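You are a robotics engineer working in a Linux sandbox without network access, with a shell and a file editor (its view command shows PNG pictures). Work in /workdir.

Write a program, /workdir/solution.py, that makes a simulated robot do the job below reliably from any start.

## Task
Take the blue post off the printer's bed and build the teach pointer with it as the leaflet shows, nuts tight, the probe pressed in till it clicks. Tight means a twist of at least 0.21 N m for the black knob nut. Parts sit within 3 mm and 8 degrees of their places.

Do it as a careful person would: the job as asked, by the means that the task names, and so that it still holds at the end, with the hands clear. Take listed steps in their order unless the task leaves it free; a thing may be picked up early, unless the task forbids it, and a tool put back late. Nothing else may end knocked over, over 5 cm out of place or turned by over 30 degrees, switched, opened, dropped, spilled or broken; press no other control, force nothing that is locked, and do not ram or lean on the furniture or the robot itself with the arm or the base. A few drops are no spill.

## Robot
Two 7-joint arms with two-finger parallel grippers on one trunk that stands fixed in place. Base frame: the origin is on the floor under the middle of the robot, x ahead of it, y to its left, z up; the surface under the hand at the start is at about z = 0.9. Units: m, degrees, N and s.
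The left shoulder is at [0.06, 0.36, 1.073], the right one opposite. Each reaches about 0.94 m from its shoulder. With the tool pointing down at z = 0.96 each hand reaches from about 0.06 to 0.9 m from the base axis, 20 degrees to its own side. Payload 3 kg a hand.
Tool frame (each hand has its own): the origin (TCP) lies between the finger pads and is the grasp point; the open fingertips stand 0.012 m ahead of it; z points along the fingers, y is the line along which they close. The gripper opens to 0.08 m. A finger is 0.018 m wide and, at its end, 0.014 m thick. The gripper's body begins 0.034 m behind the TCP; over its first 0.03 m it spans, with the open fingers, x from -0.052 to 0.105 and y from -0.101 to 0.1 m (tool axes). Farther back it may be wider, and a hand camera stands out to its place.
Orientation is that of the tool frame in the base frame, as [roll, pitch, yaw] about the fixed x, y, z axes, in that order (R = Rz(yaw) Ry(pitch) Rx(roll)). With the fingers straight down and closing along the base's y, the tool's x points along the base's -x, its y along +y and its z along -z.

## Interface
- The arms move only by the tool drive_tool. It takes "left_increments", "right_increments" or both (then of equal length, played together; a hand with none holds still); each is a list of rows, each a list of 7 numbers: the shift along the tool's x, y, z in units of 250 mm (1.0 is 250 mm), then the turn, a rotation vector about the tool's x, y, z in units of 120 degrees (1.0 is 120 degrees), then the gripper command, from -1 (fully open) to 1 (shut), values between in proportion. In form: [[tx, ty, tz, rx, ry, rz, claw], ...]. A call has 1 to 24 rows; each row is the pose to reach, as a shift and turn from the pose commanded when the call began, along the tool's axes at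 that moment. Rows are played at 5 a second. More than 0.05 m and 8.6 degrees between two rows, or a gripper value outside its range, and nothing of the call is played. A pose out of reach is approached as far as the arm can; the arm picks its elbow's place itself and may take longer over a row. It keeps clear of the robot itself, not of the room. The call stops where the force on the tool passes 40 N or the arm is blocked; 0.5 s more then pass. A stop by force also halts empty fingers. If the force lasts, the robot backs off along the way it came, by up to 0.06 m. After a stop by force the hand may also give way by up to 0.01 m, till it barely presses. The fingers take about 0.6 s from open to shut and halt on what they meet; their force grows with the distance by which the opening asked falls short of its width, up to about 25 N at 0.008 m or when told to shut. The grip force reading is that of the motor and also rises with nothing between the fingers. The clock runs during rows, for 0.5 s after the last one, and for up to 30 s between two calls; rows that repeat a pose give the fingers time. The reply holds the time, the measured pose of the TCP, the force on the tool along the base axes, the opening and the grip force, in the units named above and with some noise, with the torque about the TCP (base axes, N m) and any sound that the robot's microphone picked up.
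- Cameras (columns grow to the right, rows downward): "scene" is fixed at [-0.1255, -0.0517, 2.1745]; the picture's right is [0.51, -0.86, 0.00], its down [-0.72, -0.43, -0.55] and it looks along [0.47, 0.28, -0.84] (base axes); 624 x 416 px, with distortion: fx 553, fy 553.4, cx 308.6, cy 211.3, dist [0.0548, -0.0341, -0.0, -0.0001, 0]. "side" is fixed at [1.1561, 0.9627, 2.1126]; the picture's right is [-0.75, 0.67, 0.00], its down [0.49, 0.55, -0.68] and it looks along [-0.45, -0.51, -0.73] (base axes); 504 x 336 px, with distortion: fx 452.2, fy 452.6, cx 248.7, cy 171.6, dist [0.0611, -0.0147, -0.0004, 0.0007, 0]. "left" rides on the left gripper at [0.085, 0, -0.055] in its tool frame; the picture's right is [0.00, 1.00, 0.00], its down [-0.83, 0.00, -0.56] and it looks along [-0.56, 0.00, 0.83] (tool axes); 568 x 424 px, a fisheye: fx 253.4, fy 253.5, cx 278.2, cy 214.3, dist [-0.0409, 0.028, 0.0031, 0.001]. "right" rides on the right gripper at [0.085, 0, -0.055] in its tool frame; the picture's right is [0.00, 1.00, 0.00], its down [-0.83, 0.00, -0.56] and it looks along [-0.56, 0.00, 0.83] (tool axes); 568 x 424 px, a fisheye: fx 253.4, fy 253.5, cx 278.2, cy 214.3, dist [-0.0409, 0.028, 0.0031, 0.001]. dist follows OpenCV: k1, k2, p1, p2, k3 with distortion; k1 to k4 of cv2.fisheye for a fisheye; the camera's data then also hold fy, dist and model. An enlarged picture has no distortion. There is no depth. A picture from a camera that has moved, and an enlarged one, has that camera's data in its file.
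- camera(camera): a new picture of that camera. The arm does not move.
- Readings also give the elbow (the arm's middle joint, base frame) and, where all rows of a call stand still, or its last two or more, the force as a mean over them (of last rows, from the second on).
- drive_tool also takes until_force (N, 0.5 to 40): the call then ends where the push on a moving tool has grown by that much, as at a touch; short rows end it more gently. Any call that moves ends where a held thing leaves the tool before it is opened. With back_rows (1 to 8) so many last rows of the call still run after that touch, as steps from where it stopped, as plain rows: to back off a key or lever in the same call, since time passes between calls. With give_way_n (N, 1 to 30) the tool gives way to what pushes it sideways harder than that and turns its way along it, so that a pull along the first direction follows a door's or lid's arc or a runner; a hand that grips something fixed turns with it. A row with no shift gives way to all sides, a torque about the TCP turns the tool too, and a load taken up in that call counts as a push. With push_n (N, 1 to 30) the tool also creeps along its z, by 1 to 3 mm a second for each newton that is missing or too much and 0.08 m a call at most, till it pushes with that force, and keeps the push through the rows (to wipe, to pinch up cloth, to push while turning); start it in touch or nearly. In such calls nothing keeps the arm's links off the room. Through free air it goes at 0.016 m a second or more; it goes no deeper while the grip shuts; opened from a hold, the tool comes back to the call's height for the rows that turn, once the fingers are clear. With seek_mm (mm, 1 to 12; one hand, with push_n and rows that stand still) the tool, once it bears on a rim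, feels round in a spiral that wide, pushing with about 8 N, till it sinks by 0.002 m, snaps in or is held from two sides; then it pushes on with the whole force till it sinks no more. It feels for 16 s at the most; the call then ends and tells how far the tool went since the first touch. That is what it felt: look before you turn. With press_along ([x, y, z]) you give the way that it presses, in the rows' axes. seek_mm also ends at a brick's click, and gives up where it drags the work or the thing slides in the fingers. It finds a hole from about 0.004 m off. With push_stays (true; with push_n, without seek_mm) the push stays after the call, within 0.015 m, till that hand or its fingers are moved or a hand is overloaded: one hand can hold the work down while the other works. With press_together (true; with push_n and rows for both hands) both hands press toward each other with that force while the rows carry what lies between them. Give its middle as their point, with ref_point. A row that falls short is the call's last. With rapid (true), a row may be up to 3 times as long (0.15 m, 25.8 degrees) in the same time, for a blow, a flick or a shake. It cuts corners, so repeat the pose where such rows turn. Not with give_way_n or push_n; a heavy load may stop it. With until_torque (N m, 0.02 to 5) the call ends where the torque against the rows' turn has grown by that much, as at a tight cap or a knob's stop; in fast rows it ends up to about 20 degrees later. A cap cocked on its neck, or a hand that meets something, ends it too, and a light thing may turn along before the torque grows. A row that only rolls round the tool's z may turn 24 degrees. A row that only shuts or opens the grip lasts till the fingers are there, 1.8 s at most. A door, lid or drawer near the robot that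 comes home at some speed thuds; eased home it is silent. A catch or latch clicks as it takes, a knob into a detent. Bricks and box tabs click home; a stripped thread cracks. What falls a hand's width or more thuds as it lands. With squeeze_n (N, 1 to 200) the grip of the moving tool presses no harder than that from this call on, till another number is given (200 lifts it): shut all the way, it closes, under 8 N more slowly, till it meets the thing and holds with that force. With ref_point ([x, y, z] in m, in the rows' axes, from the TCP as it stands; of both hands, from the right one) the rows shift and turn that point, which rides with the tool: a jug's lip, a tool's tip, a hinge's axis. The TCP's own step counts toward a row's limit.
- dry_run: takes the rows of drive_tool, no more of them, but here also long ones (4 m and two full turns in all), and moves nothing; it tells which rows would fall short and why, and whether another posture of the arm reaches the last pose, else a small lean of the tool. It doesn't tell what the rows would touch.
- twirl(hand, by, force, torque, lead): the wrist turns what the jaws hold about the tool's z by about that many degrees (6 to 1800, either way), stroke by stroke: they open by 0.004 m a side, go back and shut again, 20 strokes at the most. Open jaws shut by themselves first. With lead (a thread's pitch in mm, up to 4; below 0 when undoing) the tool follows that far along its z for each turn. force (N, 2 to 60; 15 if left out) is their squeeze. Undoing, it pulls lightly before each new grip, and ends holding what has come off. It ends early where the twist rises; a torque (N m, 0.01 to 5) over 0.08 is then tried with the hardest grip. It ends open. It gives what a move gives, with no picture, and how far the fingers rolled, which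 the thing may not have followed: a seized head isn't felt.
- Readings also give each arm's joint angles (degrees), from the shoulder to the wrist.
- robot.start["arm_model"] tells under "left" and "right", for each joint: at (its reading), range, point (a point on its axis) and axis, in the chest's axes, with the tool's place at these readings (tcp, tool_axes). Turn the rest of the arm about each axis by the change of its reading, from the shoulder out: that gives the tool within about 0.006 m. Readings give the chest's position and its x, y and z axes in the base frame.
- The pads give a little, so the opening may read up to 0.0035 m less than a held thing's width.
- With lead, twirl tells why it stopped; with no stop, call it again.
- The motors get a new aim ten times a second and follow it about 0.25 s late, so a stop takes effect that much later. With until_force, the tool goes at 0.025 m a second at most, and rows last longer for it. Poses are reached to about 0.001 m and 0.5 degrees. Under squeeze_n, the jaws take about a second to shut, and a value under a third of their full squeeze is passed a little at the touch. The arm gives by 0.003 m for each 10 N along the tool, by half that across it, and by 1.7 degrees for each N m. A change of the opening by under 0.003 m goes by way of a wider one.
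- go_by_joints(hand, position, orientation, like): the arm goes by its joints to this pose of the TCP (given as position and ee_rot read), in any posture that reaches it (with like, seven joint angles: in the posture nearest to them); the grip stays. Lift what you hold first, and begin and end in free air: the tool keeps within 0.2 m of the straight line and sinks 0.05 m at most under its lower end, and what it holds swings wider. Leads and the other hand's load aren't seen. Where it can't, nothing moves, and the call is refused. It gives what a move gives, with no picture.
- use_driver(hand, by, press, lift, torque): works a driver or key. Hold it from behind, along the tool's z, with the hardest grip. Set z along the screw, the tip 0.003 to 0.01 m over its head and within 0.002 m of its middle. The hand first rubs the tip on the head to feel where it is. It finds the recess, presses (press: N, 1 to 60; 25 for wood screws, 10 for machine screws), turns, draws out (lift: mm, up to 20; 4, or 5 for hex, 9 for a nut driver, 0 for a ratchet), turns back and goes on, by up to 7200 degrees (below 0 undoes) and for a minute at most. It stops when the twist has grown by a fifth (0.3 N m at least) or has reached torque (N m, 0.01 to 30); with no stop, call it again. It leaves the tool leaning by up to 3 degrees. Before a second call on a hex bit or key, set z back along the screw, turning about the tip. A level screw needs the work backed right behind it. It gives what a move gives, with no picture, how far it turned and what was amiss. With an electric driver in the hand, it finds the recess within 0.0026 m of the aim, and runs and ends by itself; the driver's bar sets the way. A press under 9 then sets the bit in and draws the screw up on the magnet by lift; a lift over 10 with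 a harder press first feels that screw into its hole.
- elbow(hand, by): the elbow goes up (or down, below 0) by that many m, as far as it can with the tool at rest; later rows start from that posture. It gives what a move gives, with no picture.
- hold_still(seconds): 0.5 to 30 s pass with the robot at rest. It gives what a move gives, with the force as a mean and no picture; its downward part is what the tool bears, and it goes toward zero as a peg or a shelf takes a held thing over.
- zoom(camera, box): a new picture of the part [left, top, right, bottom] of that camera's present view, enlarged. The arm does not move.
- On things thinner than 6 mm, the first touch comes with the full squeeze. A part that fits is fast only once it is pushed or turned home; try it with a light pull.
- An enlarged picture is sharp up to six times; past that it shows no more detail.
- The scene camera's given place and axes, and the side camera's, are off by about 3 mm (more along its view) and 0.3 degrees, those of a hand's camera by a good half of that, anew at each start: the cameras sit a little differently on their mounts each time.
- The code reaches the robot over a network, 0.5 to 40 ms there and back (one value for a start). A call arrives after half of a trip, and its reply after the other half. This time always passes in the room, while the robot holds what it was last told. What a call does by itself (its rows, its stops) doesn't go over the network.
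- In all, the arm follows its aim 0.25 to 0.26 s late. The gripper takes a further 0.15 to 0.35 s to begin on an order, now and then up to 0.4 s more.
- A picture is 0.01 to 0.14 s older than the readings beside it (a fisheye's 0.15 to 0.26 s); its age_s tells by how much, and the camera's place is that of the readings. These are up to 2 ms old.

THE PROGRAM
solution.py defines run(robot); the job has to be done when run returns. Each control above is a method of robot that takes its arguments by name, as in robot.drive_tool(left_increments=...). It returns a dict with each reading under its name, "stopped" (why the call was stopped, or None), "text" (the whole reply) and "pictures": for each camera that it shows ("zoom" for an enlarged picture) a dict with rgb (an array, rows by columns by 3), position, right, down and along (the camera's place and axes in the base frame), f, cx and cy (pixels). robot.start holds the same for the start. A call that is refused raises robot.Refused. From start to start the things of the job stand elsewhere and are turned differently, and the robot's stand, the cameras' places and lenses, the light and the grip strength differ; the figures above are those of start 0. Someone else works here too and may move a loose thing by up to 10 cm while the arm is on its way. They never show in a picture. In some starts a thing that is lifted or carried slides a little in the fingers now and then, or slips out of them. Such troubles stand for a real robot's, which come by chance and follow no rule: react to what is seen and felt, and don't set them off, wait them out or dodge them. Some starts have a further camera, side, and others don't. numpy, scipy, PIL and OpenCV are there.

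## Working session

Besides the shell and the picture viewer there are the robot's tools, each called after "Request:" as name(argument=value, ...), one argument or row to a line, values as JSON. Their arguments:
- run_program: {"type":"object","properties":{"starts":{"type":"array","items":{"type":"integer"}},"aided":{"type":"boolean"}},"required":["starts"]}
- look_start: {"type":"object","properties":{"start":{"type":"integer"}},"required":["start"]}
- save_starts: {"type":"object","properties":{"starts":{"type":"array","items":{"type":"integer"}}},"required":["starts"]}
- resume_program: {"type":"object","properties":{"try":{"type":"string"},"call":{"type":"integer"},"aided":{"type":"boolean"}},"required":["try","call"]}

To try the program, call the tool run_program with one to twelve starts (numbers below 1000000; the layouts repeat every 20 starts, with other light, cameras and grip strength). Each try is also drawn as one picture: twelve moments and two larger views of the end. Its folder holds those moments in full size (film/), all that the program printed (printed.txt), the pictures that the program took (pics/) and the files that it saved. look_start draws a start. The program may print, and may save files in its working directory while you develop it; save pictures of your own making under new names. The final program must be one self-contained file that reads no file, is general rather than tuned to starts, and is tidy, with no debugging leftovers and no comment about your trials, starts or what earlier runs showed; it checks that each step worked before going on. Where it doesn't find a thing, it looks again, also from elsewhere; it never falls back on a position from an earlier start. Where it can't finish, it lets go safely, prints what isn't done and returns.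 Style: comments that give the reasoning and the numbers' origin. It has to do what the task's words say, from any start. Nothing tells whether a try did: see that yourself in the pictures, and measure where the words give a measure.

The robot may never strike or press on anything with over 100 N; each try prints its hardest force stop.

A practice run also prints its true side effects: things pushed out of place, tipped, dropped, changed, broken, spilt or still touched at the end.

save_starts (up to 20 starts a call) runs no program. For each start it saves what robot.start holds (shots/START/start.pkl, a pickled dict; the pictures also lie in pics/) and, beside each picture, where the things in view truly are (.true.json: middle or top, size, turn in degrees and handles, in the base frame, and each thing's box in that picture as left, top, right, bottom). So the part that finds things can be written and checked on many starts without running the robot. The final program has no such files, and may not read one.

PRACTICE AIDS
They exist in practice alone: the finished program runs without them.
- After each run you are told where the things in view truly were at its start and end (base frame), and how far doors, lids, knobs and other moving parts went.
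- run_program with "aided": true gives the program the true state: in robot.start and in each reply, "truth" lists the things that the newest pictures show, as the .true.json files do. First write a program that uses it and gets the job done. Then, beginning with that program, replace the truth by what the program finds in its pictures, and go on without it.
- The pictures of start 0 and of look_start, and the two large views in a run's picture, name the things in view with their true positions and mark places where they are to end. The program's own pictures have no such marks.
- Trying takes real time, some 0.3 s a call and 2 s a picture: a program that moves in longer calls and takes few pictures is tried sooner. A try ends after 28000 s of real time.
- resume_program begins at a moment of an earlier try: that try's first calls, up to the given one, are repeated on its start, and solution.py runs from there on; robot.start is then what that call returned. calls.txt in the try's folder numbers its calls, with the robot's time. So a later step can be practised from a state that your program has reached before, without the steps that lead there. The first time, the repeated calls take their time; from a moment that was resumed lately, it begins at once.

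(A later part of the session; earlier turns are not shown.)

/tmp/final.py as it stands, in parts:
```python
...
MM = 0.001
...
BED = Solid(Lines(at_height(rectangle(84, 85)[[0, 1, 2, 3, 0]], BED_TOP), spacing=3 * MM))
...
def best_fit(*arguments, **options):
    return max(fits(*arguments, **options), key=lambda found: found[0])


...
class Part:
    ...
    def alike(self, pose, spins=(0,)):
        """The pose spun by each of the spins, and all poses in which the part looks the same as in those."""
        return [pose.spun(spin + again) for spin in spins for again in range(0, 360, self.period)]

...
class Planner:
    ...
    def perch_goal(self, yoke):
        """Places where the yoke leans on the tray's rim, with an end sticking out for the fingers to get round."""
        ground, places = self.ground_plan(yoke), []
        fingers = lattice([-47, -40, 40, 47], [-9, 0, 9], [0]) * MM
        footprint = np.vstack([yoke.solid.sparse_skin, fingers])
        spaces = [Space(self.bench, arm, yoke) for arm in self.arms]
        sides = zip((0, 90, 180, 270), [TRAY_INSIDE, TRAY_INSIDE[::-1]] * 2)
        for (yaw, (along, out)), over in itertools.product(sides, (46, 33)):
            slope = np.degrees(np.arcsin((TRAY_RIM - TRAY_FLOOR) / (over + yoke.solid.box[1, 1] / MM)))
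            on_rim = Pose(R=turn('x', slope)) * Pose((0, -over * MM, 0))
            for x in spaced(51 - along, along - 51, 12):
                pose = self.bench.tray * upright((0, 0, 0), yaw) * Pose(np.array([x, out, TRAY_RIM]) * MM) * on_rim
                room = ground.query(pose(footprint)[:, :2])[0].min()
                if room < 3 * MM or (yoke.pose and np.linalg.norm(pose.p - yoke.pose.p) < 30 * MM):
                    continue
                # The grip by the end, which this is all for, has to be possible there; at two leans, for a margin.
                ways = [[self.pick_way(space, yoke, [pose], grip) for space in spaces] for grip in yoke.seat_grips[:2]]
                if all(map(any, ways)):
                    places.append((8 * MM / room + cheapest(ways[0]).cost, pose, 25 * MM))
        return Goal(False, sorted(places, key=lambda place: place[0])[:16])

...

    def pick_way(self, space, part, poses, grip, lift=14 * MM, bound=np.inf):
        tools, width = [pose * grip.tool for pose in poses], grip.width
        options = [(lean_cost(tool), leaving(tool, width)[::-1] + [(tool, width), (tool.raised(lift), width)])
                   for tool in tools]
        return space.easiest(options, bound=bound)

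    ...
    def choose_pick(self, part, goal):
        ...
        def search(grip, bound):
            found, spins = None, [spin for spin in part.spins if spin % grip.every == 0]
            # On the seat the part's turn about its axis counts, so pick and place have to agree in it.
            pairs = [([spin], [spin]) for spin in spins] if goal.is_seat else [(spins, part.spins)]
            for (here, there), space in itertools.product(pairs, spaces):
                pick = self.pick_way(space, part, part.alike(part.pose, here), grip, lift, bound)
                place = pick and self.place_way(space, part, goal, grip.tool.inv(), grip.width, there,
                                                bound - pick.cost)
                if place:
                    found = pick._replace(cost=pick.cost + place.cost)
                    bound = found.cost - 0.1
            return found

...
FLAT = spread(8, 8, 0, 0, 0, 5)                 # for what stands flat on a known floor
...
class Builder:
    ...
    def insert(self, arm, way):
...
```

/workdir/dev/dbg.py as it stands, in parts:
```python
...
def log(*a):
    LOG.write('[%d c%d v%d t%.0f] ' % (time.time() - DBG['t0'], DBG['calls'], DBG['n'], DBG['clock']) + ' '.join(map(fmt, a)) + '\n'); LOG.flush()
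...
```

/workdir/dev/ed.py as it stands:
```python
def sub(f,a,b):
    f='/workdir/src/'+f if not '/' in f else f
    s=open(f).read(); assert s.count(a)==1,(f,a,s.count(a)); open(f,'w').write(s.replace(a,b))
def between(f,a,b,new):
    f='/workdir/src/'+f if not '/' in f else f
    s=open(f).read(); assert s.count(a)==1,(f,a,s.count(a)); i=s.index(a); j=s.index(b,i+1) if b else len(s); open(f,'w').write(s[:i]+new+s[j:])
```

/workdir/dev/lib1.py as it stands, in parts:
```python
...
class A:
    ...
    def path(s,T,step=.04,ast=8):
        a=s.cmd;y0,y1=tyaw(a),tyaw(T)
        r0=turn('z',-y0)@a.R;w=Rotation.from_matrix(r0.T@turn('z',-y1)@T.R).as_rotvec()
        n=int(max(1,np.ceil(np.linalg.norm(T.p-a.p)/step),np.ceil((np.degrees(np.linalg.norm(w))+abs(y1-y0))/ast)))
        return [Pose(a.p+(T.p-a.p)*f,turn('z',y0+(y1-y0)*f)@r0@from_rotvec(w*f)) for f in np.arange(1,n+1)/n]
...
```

```bash
cd /workdir && cat src/70_find.py
```

```text
# ---------------------------------------------------------------- finding things

FLAT = spread(8, 8, 0, 0, 0, 5)                 # for what stands flat on a known floor
ON_FLOOR = spread(5, 5, 1, 3, 3, 20)            # for a part at rest, seen from one side
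ANYHOW = spread(5, 5, 5, 12, 12, 20)            # for a part seen from two sides
IN_HAND = spread(2, 1, 2, 2, 8, 2)              # along the tool's axes: it can slide and turn between the pads
ON_STUD = spread(3, 3, 0.3)
ON_SEAT = spread(0.7, 0.7, 0.7, 1, 1, 2)
CAMERA_AIM = spread(0, 0, 0, 0.3, 0.3, 0.3)     # the task says by how much a camera may sit askew
GOOD, SOUND, FAIR = 0.55, 0.43, 0.35            # shares of a thing's edges that match the pictures


def likeness(part, view, point):
    """How much each pixel looks like the part. A grey one has to stand out from the floor as well."""
    return np.float32(part.coloured(view.hsv) * (view.stands_out(point) if isinstance(part.colour, tuple) else 1))


def colour_match(part, pose, views, others, around=True):
    """1 where all that the part would cover in the pictures has its colour, and a band round that is unlike it."""
    sums = np.zeros((2, 2))
    for view in views:
        inner, near, far = (view.covered([(part.solid, pose)], margin * MM) for margin in (0, 2, 7))
        inner &= ~view.covered(others, 2 * MM, np.linalg.norm(pose(part.solid.middle) - view.eye))
        band = far & ~near & ~view.covered(others, 2 * MM)
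        sums += [(part.coloured(view.hsv)[inner].sum(), inner.sum()),
                 (likeness(part, view, pose.p)[band].sum(), band.sum())]
    inside, outside = sums[:, 0] / np.maximum(sums[:, 1], 30)
    return min(inside / 0.7, 1) * min(1.25 - outside * around, 1)


def spin_of_post(pose, views, others):
    """By how many degrees the post is turned from that pose, if clearly so.

    The mouths of its pin holes have too few edges to stand out from the printed layers, but they are dark spots
    on the cone, 24 degrees wide. The darkness is lopsided by up to 6 degrees, as the light falls.
    """
    def mean(values, first, last):
        return np.mean([np.roll(values, -k) for k in range(first, last + 1)], 0)

    circles = pose(np.array([on_cone(ring(PIN_CIRCLE + off, 360, phase=PIN_BEARING)) for off in (0, -2.5, 2.5)]) * MM)
    spots = np.zeros(120)
    for view in views:
        light = np.log(sample(view.hsv, view.project(circles))[..., 2] + 0.01).mean(0)
        darker = np.minimum(mean(light, -21, -15), mean(light, 15, 21)) - mean(light, -7, 7)
        shown = mean(view.shows(circles[0], [(POST, pose), *others]), -21, 21) == 1
        spots += (np.maximum(darker, 0) * shown).reshape(3, 120).sum(0)
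    spin = wrap(int(spots.argmax()), 120)
    return spin if spots.max() > 0.25 and abs(spin) > 6 else 0


def every_way_up(part, middle):
    """Poses round a middle, some 20 degrees apart."""
    turns = [turn('z', yaw) @ turn('y', tilt) @ turn('z', spin)
             for tilt in range(0, 91 if part.solid is YOKE else 181, 18)
             for yaw in np.linspace(0, 360, int(19 * np.sin(np.radians(tilt))) + 1, endpoint=False)
             for spin in (range(0, 180, 18) if part.solid is YOKE else [0])]
    return [Pose(middle - R @ part.solid.skin.mean(0), R) for R in turns]


class Finder:
    def __init__(self, crew):
        self.crew, self.bench = crew, crew.bench
        self.decoys = []            # (solid, place) of what looked like a part from afar and was none

    def bring_camera(self, points, earlier, distance, elevations=(55, 70, 40, 85, 25), apart=45, arms=None):
        """Go to where little is in the way of the points, apart (degrees) from the earlier views. Gives the arm."""
        middle = bounds(points).mean(0)
        radius = min(np.linalg.norm(points - middle, axis=1).max(), 45 * MM)

        def options(distance, apart, space):
            arm = space.arm
            for (rank, elevation), yaw in itertools.product(enumerate(elevations), range(0, 360, 30)):
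                tool = arm.viewpoint(middle, distance, yaw, elevation)
                sight = unit(tool(arm.mount.p) - middle)
                if all(angle_between(sight, view.eye - middle) >= apart for view in earlier):
                    ray = middle + np.outer(np.linspace(radius + 15 * MM, distance, 20), sight)
                    clear = space.tree.query(ray)[0].min()
                    hidden = hand_hides(tool.inv()(points), arm.mount.p, arm.opening).mean()
                    yield 0.25 * rank + 5 * max(1 - clear / radius, 0) + 8 * hidden, [(tool, arm.opening)]

        for least, farther in itertools.product((apart, apart / 3), (1, 1.2, 1.45)):
            way = self.crew.easiest(functools.partial(options, farther * distance, least), ROOM_TO_LOOK, arms)
            if way:
                self.crew.travel(way)
                way.arm.settle()
                return way.arm
        raise NoView(f'no camera gets a view of {np.round(middle, 2)}')

    def look_at(self, points, *where, **how):
        return self.bring_camera(points, *where, **how).zoom(points)

    # ------------------------------------------------------------ the fixtures and the cameras

    def find_bench(self):
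        """From over the table's near edge one picture shows the tray, the stand, the leaflet and the printer."""
        bench, (left, right) = self.bench, self.crew.arms
        for arm in (right, left):
            arm.move(tool_pose((0.36, arm.aim.p[1], TABLE + 0.43)), pace=30 * MM)
        right.move(self.crew.waiting_place(right), pace=40 * MM)
        for x, y in [(0.36, 0.05), (0.4, -0.1), (0.4, 0.2), (0.3, 0.0)]:
            left.move(tool_pose((x, y, TABLE + 0.38)), pace=30 * MM)
            left.settle()
            views = [left.look()]
            self.centre_on_fingers(views[0])

            def near(solid, place, reach, step):
                starts = [place.spun(yaw) for yaw in range(-20, 21, 4)]
                return best_fit(views, solid, starts, reach, step, FLAT, tries=3)

            shares = np.zeros(4)
            shares[0], bench.tray = near(TRAY, upright((0.45, 0, TABLE)), 0.2, 8 * MM)
            shares[1], bench.stand = near(STAND, bench.tray.raised(TRAY_FLOOR * MM), 0.04, 3 * MM)
            shares[2], bench.leaflet = near(LEAFLET, bench.tray * Pose((0, 0.32, 0)), 0.06, 4 * MM)
            shares[3], bench.bed = near(BED, bench.tray * Pose((0.36, 0, 0)), 0.06, 4 * MM)
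            log('bench', shares, bench.tray, bench.stand, bench.leaflet, bench.bed)
            if shares.min() > 0.2 and shares[1] > GOOD:
                self.crew.working = Way(0, left, [(left.aim, left.opening)], left.joints)
                return
        raise Trouble('the tray, the stand, the leaflet or the printer was not found')

    def centre_on_fingers(self, view):
        """Correct the camera's place on the hand by where it sees its own open fingers."""
        share, pose = best_fit([view], SEAMS, [view.tool], 6 * MM, 1.5 * MM, spread(5, 5, 5), axes=view.tool.R)
        if share > GOOD:
            view.arm.mount = pose.inv() * view.tool * view.arm.mount

    def calibrate(self, arm):
        """Correct the camera's aim, too: seen from two sides, the stand has to come out at the same place."""
        bench, views = self.bench, []
        for _ in range(2):
            views.append(self.look_at(bench.stand(STAND.corners), views, 0.24, (55, 65, 45), apart=55, arms=[arm]))
        fingers = arm.look()
        for _ in range(3):
            self.centre_on_fingers(fingers)
            share, bench.stand = fit(views, STAND, bench.stand, FLAT, 4 * MM, mount_unsure=CAMERA_AIM)
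        log('calibrated', arm.side, share, bench.stand, arm.mount)
        if share < FAIR:
            raise Trouble('the stand does not look as it should')

    def measure_tray(self, views):
        """The rim's many close lines leave a fit unsure by 3 mm, so the stand tells more, if it is in its place."""
        bench = self.bench
        by_stand = bench.stand * Pose(-np.array([*STAND_PLACE, TRAY_FLOOR]) * MM)
        share, by_stand = fit(views, TRAY, by_stand, spread(0.05, 0.05, 0, 0, 0, 0.01))
        free_share, free = fit(views, TRAY, bench.tray, FLAT, 6 * MM)
        bench.tray = by_stand if share > 0.6 * free_share and np.linalg.norm(free.p - by_stand.p) < 8 * MM else free
        log('tray', share, free_share, bench.tray)

    def find_post_on_bed(self, post):
        """Gives whether it is there."""
        bench, views = self.bench, []
        for distance in (0.36, 0.3, 0.33, 0.3):
            volume = bench.bed(lattice([-85, 85], [-85, 85], [BED_TOP, BED_TOP + 140]) * MM)
            views.append(self.look_at(volume, views[-1:], distance, (35, 25, 45), apart=20))
            starts = [bench.bed.spun(yaw) for yaw in (-6, -3, 0, 3, 6)]
            on_bed, bench.bed = best_fit(views, BED, starts, 0.03, 3 * MM, FLAT)
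            spots = bench.bed(at_height(lattice([-48, 0, 48], [-48, 0, 48]), BED_TOP) * MM)
            share, pose = self.match(post, views, [upright(spot) for spot in spots], 27 * MM, spread(5, 5, 0.5))
            if share < SOUND:
                lying = [post.resting(spot, yaw, post.rests[1]) for spot in spots for yaw in range(0, 360, 15)]
                share, pose = self.match(post, views, lying, 27 * MM, ON_FLOOR, tries=5)
            log('bed', on_bed, bench.bed, share, pose)
            if share > SOUND and len(views) > 1:
                post.pose, post.doubtful = self.spin(post, views, pose)[1], False
                return True
        return False

    # ------------------------------------------------------------ matching a part

    def match(self, part, views, starts, reach, unsure, step=3 * MM, tries=2, axes=np.eye(3)):
        """The best fit of a part at rest: (share, pose). A wrong colour or an impossible pose cuts the share down."""
        others = self.bench.things(part)
        found = [(share * (1 if self.bench.can_rest(part, pose) else 0.3), pose)
                 for share, pose in fits(views, part.solid, starts, reach, step, unsure, others, axes, tries=tries)]
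        share, pose = max(found, key=lambda item: item[0])
        spin = part.solid is POST and spin_of_post(pose, views, others)
        if spin:
            log('respun', spin)
            pose = fit(views, POST, pose.spun(spin), unsure, 2 * MM, others, axes)[1]
        return share * colour_match(part, pose, views, others), pose

    def spin(self, part, views, pose):
        """Find how a part that is nearly round is turned about its axis."""
        starts = [pose.spun(spin) for spin in range(0, part.period, 6)]
        return self.match(part, views, starts, 1.5 * MM, spread(1, 1, 0.5, 0.5, 0.5, 5), 1.5 * MM, 4, pose.R)

    def settled(self, part, pose):
        """A part that is all but flat on the floor is flat on it."""
        middle = pose(part.solid.middle)
        for tilt, up in ((0, UP), (180, -UP)):
            R = swing(pose.axis, up) @ pose.R
            flat = part.solid.standing(np.r_[middle[:2], self.bench.floor(middle)], R)
            if abs(pose.tilt - tilt) < 4.5 and abs(flat(part.solid.middle)[2] - middle[2]) < 1.8 * MM:
                return flat
        return pose

    # ------------------------------------------------------------ from afar

    def survey(self, earlier=()):
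        """Pictures from high up that cover the tray and the table round it; from other sides than earlier ones."""
        views = []
        for y in (0.23, 0.03, -0.17, -0.37):
            tile = lattice(np.linspace(-0.105, 0.105, 5), np.linspace(-0.115, 0.115, 5), [0])
            tiles = [self.bench.tray(tile + (x, y, 0)) for x in (-0.045, 0.135)]
            arm = self.bring_camera(np.vstack(tiles), earlier[len(views):][:1], 0.3, (73, 62, 85), apart=25)
            views += [arm.zoom(tile, 0) for tile in tiles]
        return views

    def spots(self, part, views):
        """Places on the floor where the pictures show something new that is like the part: (how much so, place)."""
        step, bench = 5 * MM, self.bench
        xs, ys = np.arange(-0.16, 0.26, step), np.arange(-0.47, 0.36, step)
        cells = bench.tray(at_height(lattice(xs, ys), 14 * MM))
        seen, alike, edged = np.zeros((3, len(cells)))

        def blurred(values):
            sigma = 0.4 * part.solid.radius / step
            return cv2.GaussianBlur(values.reshape(len(xs), len(ys), -1), (0, 0), sigma).reshape(values.shape)

        for view in views:
            shown = view.shows(cells) & bench.in_the_open(cells, view.eye)
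            u, v = np.round(view.project(cells[shown])).astype(int).T
            free = ~view.covered(bench.things(part), 3 * MM)[v, u]
            seen[shown] += free
            alike[shown] += free * likeness(part, view, bench.tray.p)[v, u]
            edges = np.zeros((len(cells), 12))
            edges[shown] = (free * view.response(step * view.pixels_per_metre(bench.tray.p))[:, v, u]).T
            edged += np.sort(blurred(edges), 1)[:, :6].mean(1)
        heat = blurred(alike / np.maximum(seen, 1)) * self.nearness(part, cells)
        if isinstance(part.colour, tuple):
            # Much is grey. Unlike a strip of table or a shadow, a part has edges in all directions.
            heat *= np.sqrt(edged / np.maximum(blurred(seen), 0.5))
        spots = []
        while len(spots) < 7 and heat.max() > 0.04:
            spot = cells[heat.argmax()]
            spots.append((heat.max(), np.r_[spot[:2], bench.floor(spot)]))
            heat[np.linalg.norm(cells - spot, axis=1) < part.solid.radius + 12 * MM] = 0
        return [(value / spots[0][0], spot) for value, spot in spots]

    def nearness(self, part, points):
        """How likely places are for a part: less so away from the tray, and not at all where a decoy is."""
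        outside = np.maximum(np.abs(self.bench.tray.inv()(points)[..., :2]) - np.array(TRAY_INSIDE) * MM, 0)
        likely = np.exp(-(outside ** 2).sum(-1) / 0.2 ** 2)
        for solid, place in self.decoys:
            if solid is part.solid:
                likely = likely * (np.linalg.norm((points - place)[..., :2], axis=-1) > 20 * MM)
        return likely

    def hints(self, part):
        """Where the part is kept on the tray, and where it would be had it fallen toward its seat."""
        homes = {YOKE: [(*np.mean(YOKE_RESTS, 0), REST_TOP)], PROBE: [(*PROBE_CUP, TRAY_FLOOR)]}.get(part.solid, [])
        return ([self.bench.tray * Pose(np.array(home) * MM) for home in homes]
                + [seat.raised(up) for seat in self.bench.seats(part) for up in (0, 8 * MM) if part is self.bench.due])

    def candidates(self, part, views):
        """What may be the part in the survey's pictures: (score, pose), best first."""
        found = [self.match(part, views, [hint], 6 * MM, ON_FLOOR, 2 * MM) for hint in self.hints(part)]
        spots = self.spots(part, views)
        for tilts, (heat, spot) in itertools.product([part.rests[:1], part.rests[1:]], spots):
            if max([score for score, _ in found], default=0) > GOOD:
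                break
            seeing = [view for view in views if view.shows(spot[None]).all()]
            headings = range(0, 180, 10) if part.solid is YOKE else [0]
            starts = [part.resting(spot, yaw, tilt) for tilt in tilts
                      for yaw in (range(0, 360, 20) if tilt % 180 else headings)]
            if starts and seeing:
                share, pose = self.match(part, seeing, starts, 0.6 * part.solid.radius + 12 * MM, ON_FLOOR, tries=3)
                if 15 < part.period != 180:
                    share, pose = self.spin(part, seeing, pose)
                likely = self.nearness(part, pose(part.solid.middle)) * heat ** 0.5 * (1 if pose.tilt < 20 else 0.85)
                found.append((share * likely, pose))
        return sorted([item for item in found if item[0] > 0.15], key=lambda item: -item[0])

    def take_stock(self, views, *without):
        """Bring the places of the loose parts up to date; those with a colour of their own first."""
        loose = [part for part in self.bench.parts if part not in (*without, *self.bench.built)]
        for part in sorted(loose, key=lambda part: (isinstance(part.colour, tuple), -part.solid.radius)):
            known, part.pose = part.pose, None
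            if known and self.match(part, views, [known], 0, spread(1, 1, 1))[0] > FAIR:
                part.pose = known
                continue
            score, pose = (self.candidates(part, views) or [(0, None)])[0]
            # It may merely be hidden, so a known place is given up only for a clear find elsewhere.
            stays = known and score < (FAIR if part.doubtful else GOOD)
            part.pose = known if stays else pose and self.settled(part, pose)
            part.doubtful = score < GOOD or pose.tilt > 4.5
            log('stock', part.name, score, part.pose)

    # ------------------------------------------------------------ from close by

    def measure(self, part, guess, trusted):
        """Look from two sides at where the part seems to be. Gives whether it is there, and if so keeps its pose."""
        part.pose, views = guess, []
        try:
            for _ in range(2):
                views.append(self.look_at(guess(part.solid.corners), views, 0.17 + part.solid.radius))
        except NoView:
            return False
        finally:
            part.pose = None
        step = max(part.solid.radius / 12, 2 * MM)
        share, pose = self.match(part, views, [guess], 4 * step, ANYHOW, step)
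        if share < GOOD or not trusted:
            starts = every_way_up(part, self.middle_of_colour(part, views, guess))
            other = self.match(part, views, starts, 3 * step, ANYHOW, step, 8)
            share, pose = max((share, pose), other, key=lambda found: found[0])
            if 15 < part.period != 180:
                share, pose = self.spin(part, views, pose)
        log('measured', part.name, share, pose)
        if share > SOUND:
            part.pose, part.doubtful = self.settled(part, pose), False
        return share > SOUND

    def middle_of_colour(self, part, views, guess):
        """The middle of the space near the guess in which all the views show something like the part."""
        middle, radius = guess(part.solid.middle), part.solid.radius
        cells = middle + lattice(*[np.linspace(-1.5, 1.5, 25) * radius] * 3)
        weight = np.exp(-((cells - middle) ** 2).sum(1) / (1.5 * radius) ** 2) * (cells[:, 2] > TABLE)
        for view in views:
            weight *= sample(likeness(part, view, middle)[..., None], view.project(cells))[:, 0] ** 2 + 1e-4
        return weight @ cells / weight.sum()

    def locate(self, part):
        """Find the part: on its seat, where it is thought to be, else anywhere on the bench."""
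        guess = part.pose
        for seat in self.bench.seats(part) if part is self.bench.due else ():
            if not guess or np.linalg.norm((guess.p - seat.p)[:2]) < 10 * MM:
                part.pose = guess or seat
                if self.confirm_seated(part):
                    return
        part.pose = guess
        if guess and self.measure(part, guess, True):
            return
        views = []
        for _ in range(2):
            views = self.survey(views)
            self.take_stock(views, part)
            for _, pose in self.candidates(part, views)[:3]:
                place = pose(part.solid.middle)
                if self.nearness(part, place) and self.measure(part, pose, False):
                    return
                self.decoys.append((part.solid, place))
        self.decoys.clear()
        raise Trouble(f'the {part.name} was not found')

    def check_from_hover(self, part, arm, unsure=None):
        """Measure the part once more, with the hand just short of it."""
        arm.settle()
        flat = min(part.pose.tilt, 180 - part.pose.tilt) < 0.01
        unsure = unsure if unsure is not None else FLAT if flat else ON_FLOOR
        share, pose = self.match(part, [arm.zoom(part.pose(part.solid.corners))], [part.pose], 8 * MM, unsure, 2 * MM)
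        log('hover', part.name, share, pose, (pose.p - part.pose.p) / MM)
        if share < FAIR:
            part.doubtful = True
            raise Trouble(f'the {part.name} is not where it was')
        part.pose = pose

    def check_in_hand(self, arm, also=np.zeros((0, 3))):
        """Measure how the load sits in the fingers. Gives the picture, which shows the points also, too."""
        arm.settle()
        part, tool = arm.load, arm.pose
        view = arm.zoom(np.vstack([tool(arm.held(part.solid.corners)), also]), 4 * MM)
        pads, things = tool * Pose(PAD.mean(0)), self.bench.things()

        def swung(angles, reach, step, tries):
            starts = [pads * Pose(R=turn('y', angle)) * pads.inv() * tool * arm.held for angle in angles]
            return best_fit([view], part.solid, starts, reach, step, IN_HAND, things, tool.R, pads.p, tries)

        share, pose = swung([0], 3 * MM, 1.5 * MM, 1)
        if share < GOOD or part.solid is YOKE:
            # Another pose has to match clearly better than the one expected.
            other = swung(range(-96, 97, 4), 10 * MM, 2 * MM, 5)
            share, pose = other if other[0] > share + 0.05 else (share, pose)
        log('in hand', part.name, share, pose, arm.held.step_to(tool.inv() * pose) * [1e3, 1e3, 1e3, 57, 57, 57])
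        if share < FAIR:
            raise Trouble(f'the {part.name} is not to be made out in the fingers')
        arm.held = tool.inv() * pose
        return view

    # ------------------------------------------------------------ what is built

    def shows_seated(self, part, views):
        """Whether the pictures show the part on its seat. Its guide centres it, so only its height is in doubt."""
        bench, before = self.bench, part.pose
        seat = min(bench.seats(part), key=lambda seat: np.linalg.norm(seat.p - before.p))
        starts = [before, upright(np.r_[seat.p[:2], before.p[2] if part.solid is NUT else seat.p[2]], before.yaw)]
        share, part.pose = max((fit(views, part.solid, start, ON_SEAT, 3 * MM, bench.things(part)) for start in starts),
                               key=lambda found: found[0])
        share *= colour_match(part, part.pose, views, bench.things(part), around=False)
        log('seated', part.name, share, part.pose)
        seated = share > FAIR and bench.seat_of(part) is not None
        part.pose, part.doubtful = upright(starts[1].p, part.pose.yaw) if seated else before, not seated
        return seated

    def confirm_seated(self, part):
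        """The same from up to three sides."""
        views = []
        for _ in range(3):
            views.append(self.look_at(part.pose(part.solid.corners), views, 0.17 + part.solid.radius, (40, 55, 25, 70)))
            if self.shows_seated(part, views[-2:]):
                return True
        return False

    def check_assembly(self):
        """Measure the stand anew, and take from the list of built parts those last ones that are not on their seats."""
        bench, views = self.bench, []
        for _ in range(2):
            views.append(self.look_at(bench.stand(STAND.corners), views, 0.24, (45, 55, 35, 65)))
        for wide in (1, 3):
            share, pose = best_fit(views, STAND, [bench.stand.spun(yaw) for yaw in range(-12 * wide, 12 * wide + 1, 3)],
                                   18 * MM * wide, 3 * MM, FLAT, bench.things()[3:], tries=2 * wide)
            log('stand', share, pose)
            if share > FAIR:
                bench.move_stand(pose)
                break
        else:
            raise Trouble('the stand is not to be made out')
        while bench.built and not self.confirm_seated(bench.built[-1]):
            bench.built.pop().doubtful = True
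```

```bash
cd /workdir && python - <<'E'
import sys
sys.path.insert(0,'dev')
from ed import *
sub('src/60_plan.py','def pick_way(self, space, part, poses, grip,','def pick_way(self, space, poses, grip,')
sub('src/60_plan.py','self.pick_way(space, yoke, [pose], grip)','self.pick_way(space, [pose], grip)')
sub('src/60_plan.py','self.pick_way(space, part, part.alike(part.pose, here), grip, lift, bound)','self.pick_way(space, part.alike(part.pose, here), grip, lift, bound)')
sub('src/70_find.py','on_bed, bench.bed = best_fit(views, BED, starts, 0.03, 3 * MM, FLAT)','bench.bed = best_fit(views, BED, starts, 0.03, 3 * MM, FLAT)[1]')
sub('src/70_find.py',"log('bed', on_bed, bench.bed, share, pose)","log('bed', bench.bed, share, pose)")
E
grep -rn "pick_way" dev/*.py; python dev/final.py /tmp/final_check.py; sh dev/mk.sh; python -c "import ast;ast.parse(open('solution.py').read())"; cat dev/dbg.py
```

```text
unused globals []
unused methods/attrs []
unused in edges {'eye'}
unused in edges {'eye'}
2284 lines; longest 120


# ---- development aids
import pickle, time
np.set_printoptions(precision=2, suppress=True, linewidth=220)
DBG = dict(n=0, robot=None, clock=0, calls=0, b=None, t0=time.time(), truth=[])
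LOG = open('log.txt', 'w')
_print = print
def fmt(x):
    b = DBG['b']
    if isinstance(x, Pose):
        o = b.stand.p if b and b.stand and x is not b.stand and np.linalg.norm(x.p) > .3 else 0
        return '(%.1f %.1f %.1f y%.1f t%.1f)' % (*((x.p - o) * 1000), x.yaw, x.tilt)
    if isinstance(x, Way):
        t = x.stops[:2][-1][0]
        return '%s c%.1f (%.0f %.0f %.0f) yaw%.0f lean%.0f q%s' % (x.arm.side[0], x.cost, *((t.p - b.stand.p) * 1000), wrap(heading(t.R[:, 1]) - 90), -np.degrees(np.arctan2(t.R[2, 0], -t.R[2, 2])), np.degrees(x.posture).round().astype(int).tolist())
    if isinstance(x, (float, np.floating)): return '%.3f' % x
    return str(x).replace('\n', '|')
def log(*a):
    LOG.write('[%d c%d v%d t%.0f] ' % (time.time() - DBG['t0'], DBG['calls'], DBG['n'], DBG['clock']) + ' '.join(map(fmt, a)) + '\n'); LOG.flush()
def print(*a):
    log('PRINT', *a); _print(*a)
_vinit = View.__init__
def vinit(self, picture, arm):
    _vinit(self, picture, arm); DBG['n'] += 1; b = DBG['b']
    P = lambda p: p and (p.p, p.R)
    pickle.dump(dict(picture=picture, tool=P(self.tool), opening=self.opening, mount=P(arm.mount), side=arm.side, poses=[], truth=DBG['truth'],
                     bench=[P(x) for x in (b.tray, b.stand, b.leaflet, b.bed)], parts=[P(p.pose) for p in b.parts], held=P(arm.held) if arm.load else None,
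                     load=b.parts.index(arm.load) if arm.load else None), open('v%03d.pkl' % DBG['n'], 'wb'))
View.__init__ = vinit
LIMIT = 6000
class Spy:
    def __init__(s, robot): s.robot, s.start, s.Refused = robot, robot.start, robot.Refused
    def __getattr__(s, n):
        f = getattr(s.robot, n)
        def g(**k):
            if time.time() - DBG['t0'] > LIMIT: raise RuntimeError('out of real time')
            r = f(**k); DBG['calls'] += 1; DBG['clock'] = r.get('clock', DBG['clock']); DBG['truth'] = r.get('truth', [])
            extra = [x for x in r['text'].split('\n') if 'heard' in x]
            if extra or (r['stopped'] and 'as was asked' not in r['stopped'] and 'amount asked' not in r['stopped']): log('  !', n, r['stopped'], extra, r.get('heard'))
            return r
        return g
_binit = Bench.__init__
def binit(self, arms): _binit(self, arms); DBG['b'] = self
Bench.__init__ = binit
_run = run
def run(robot):
    try: _run(Spy(robot))
    except Exception:
        import traceback; log(traceback.format_exc()); _print(traceback.format_exc()[-600:])
    log('END')
```

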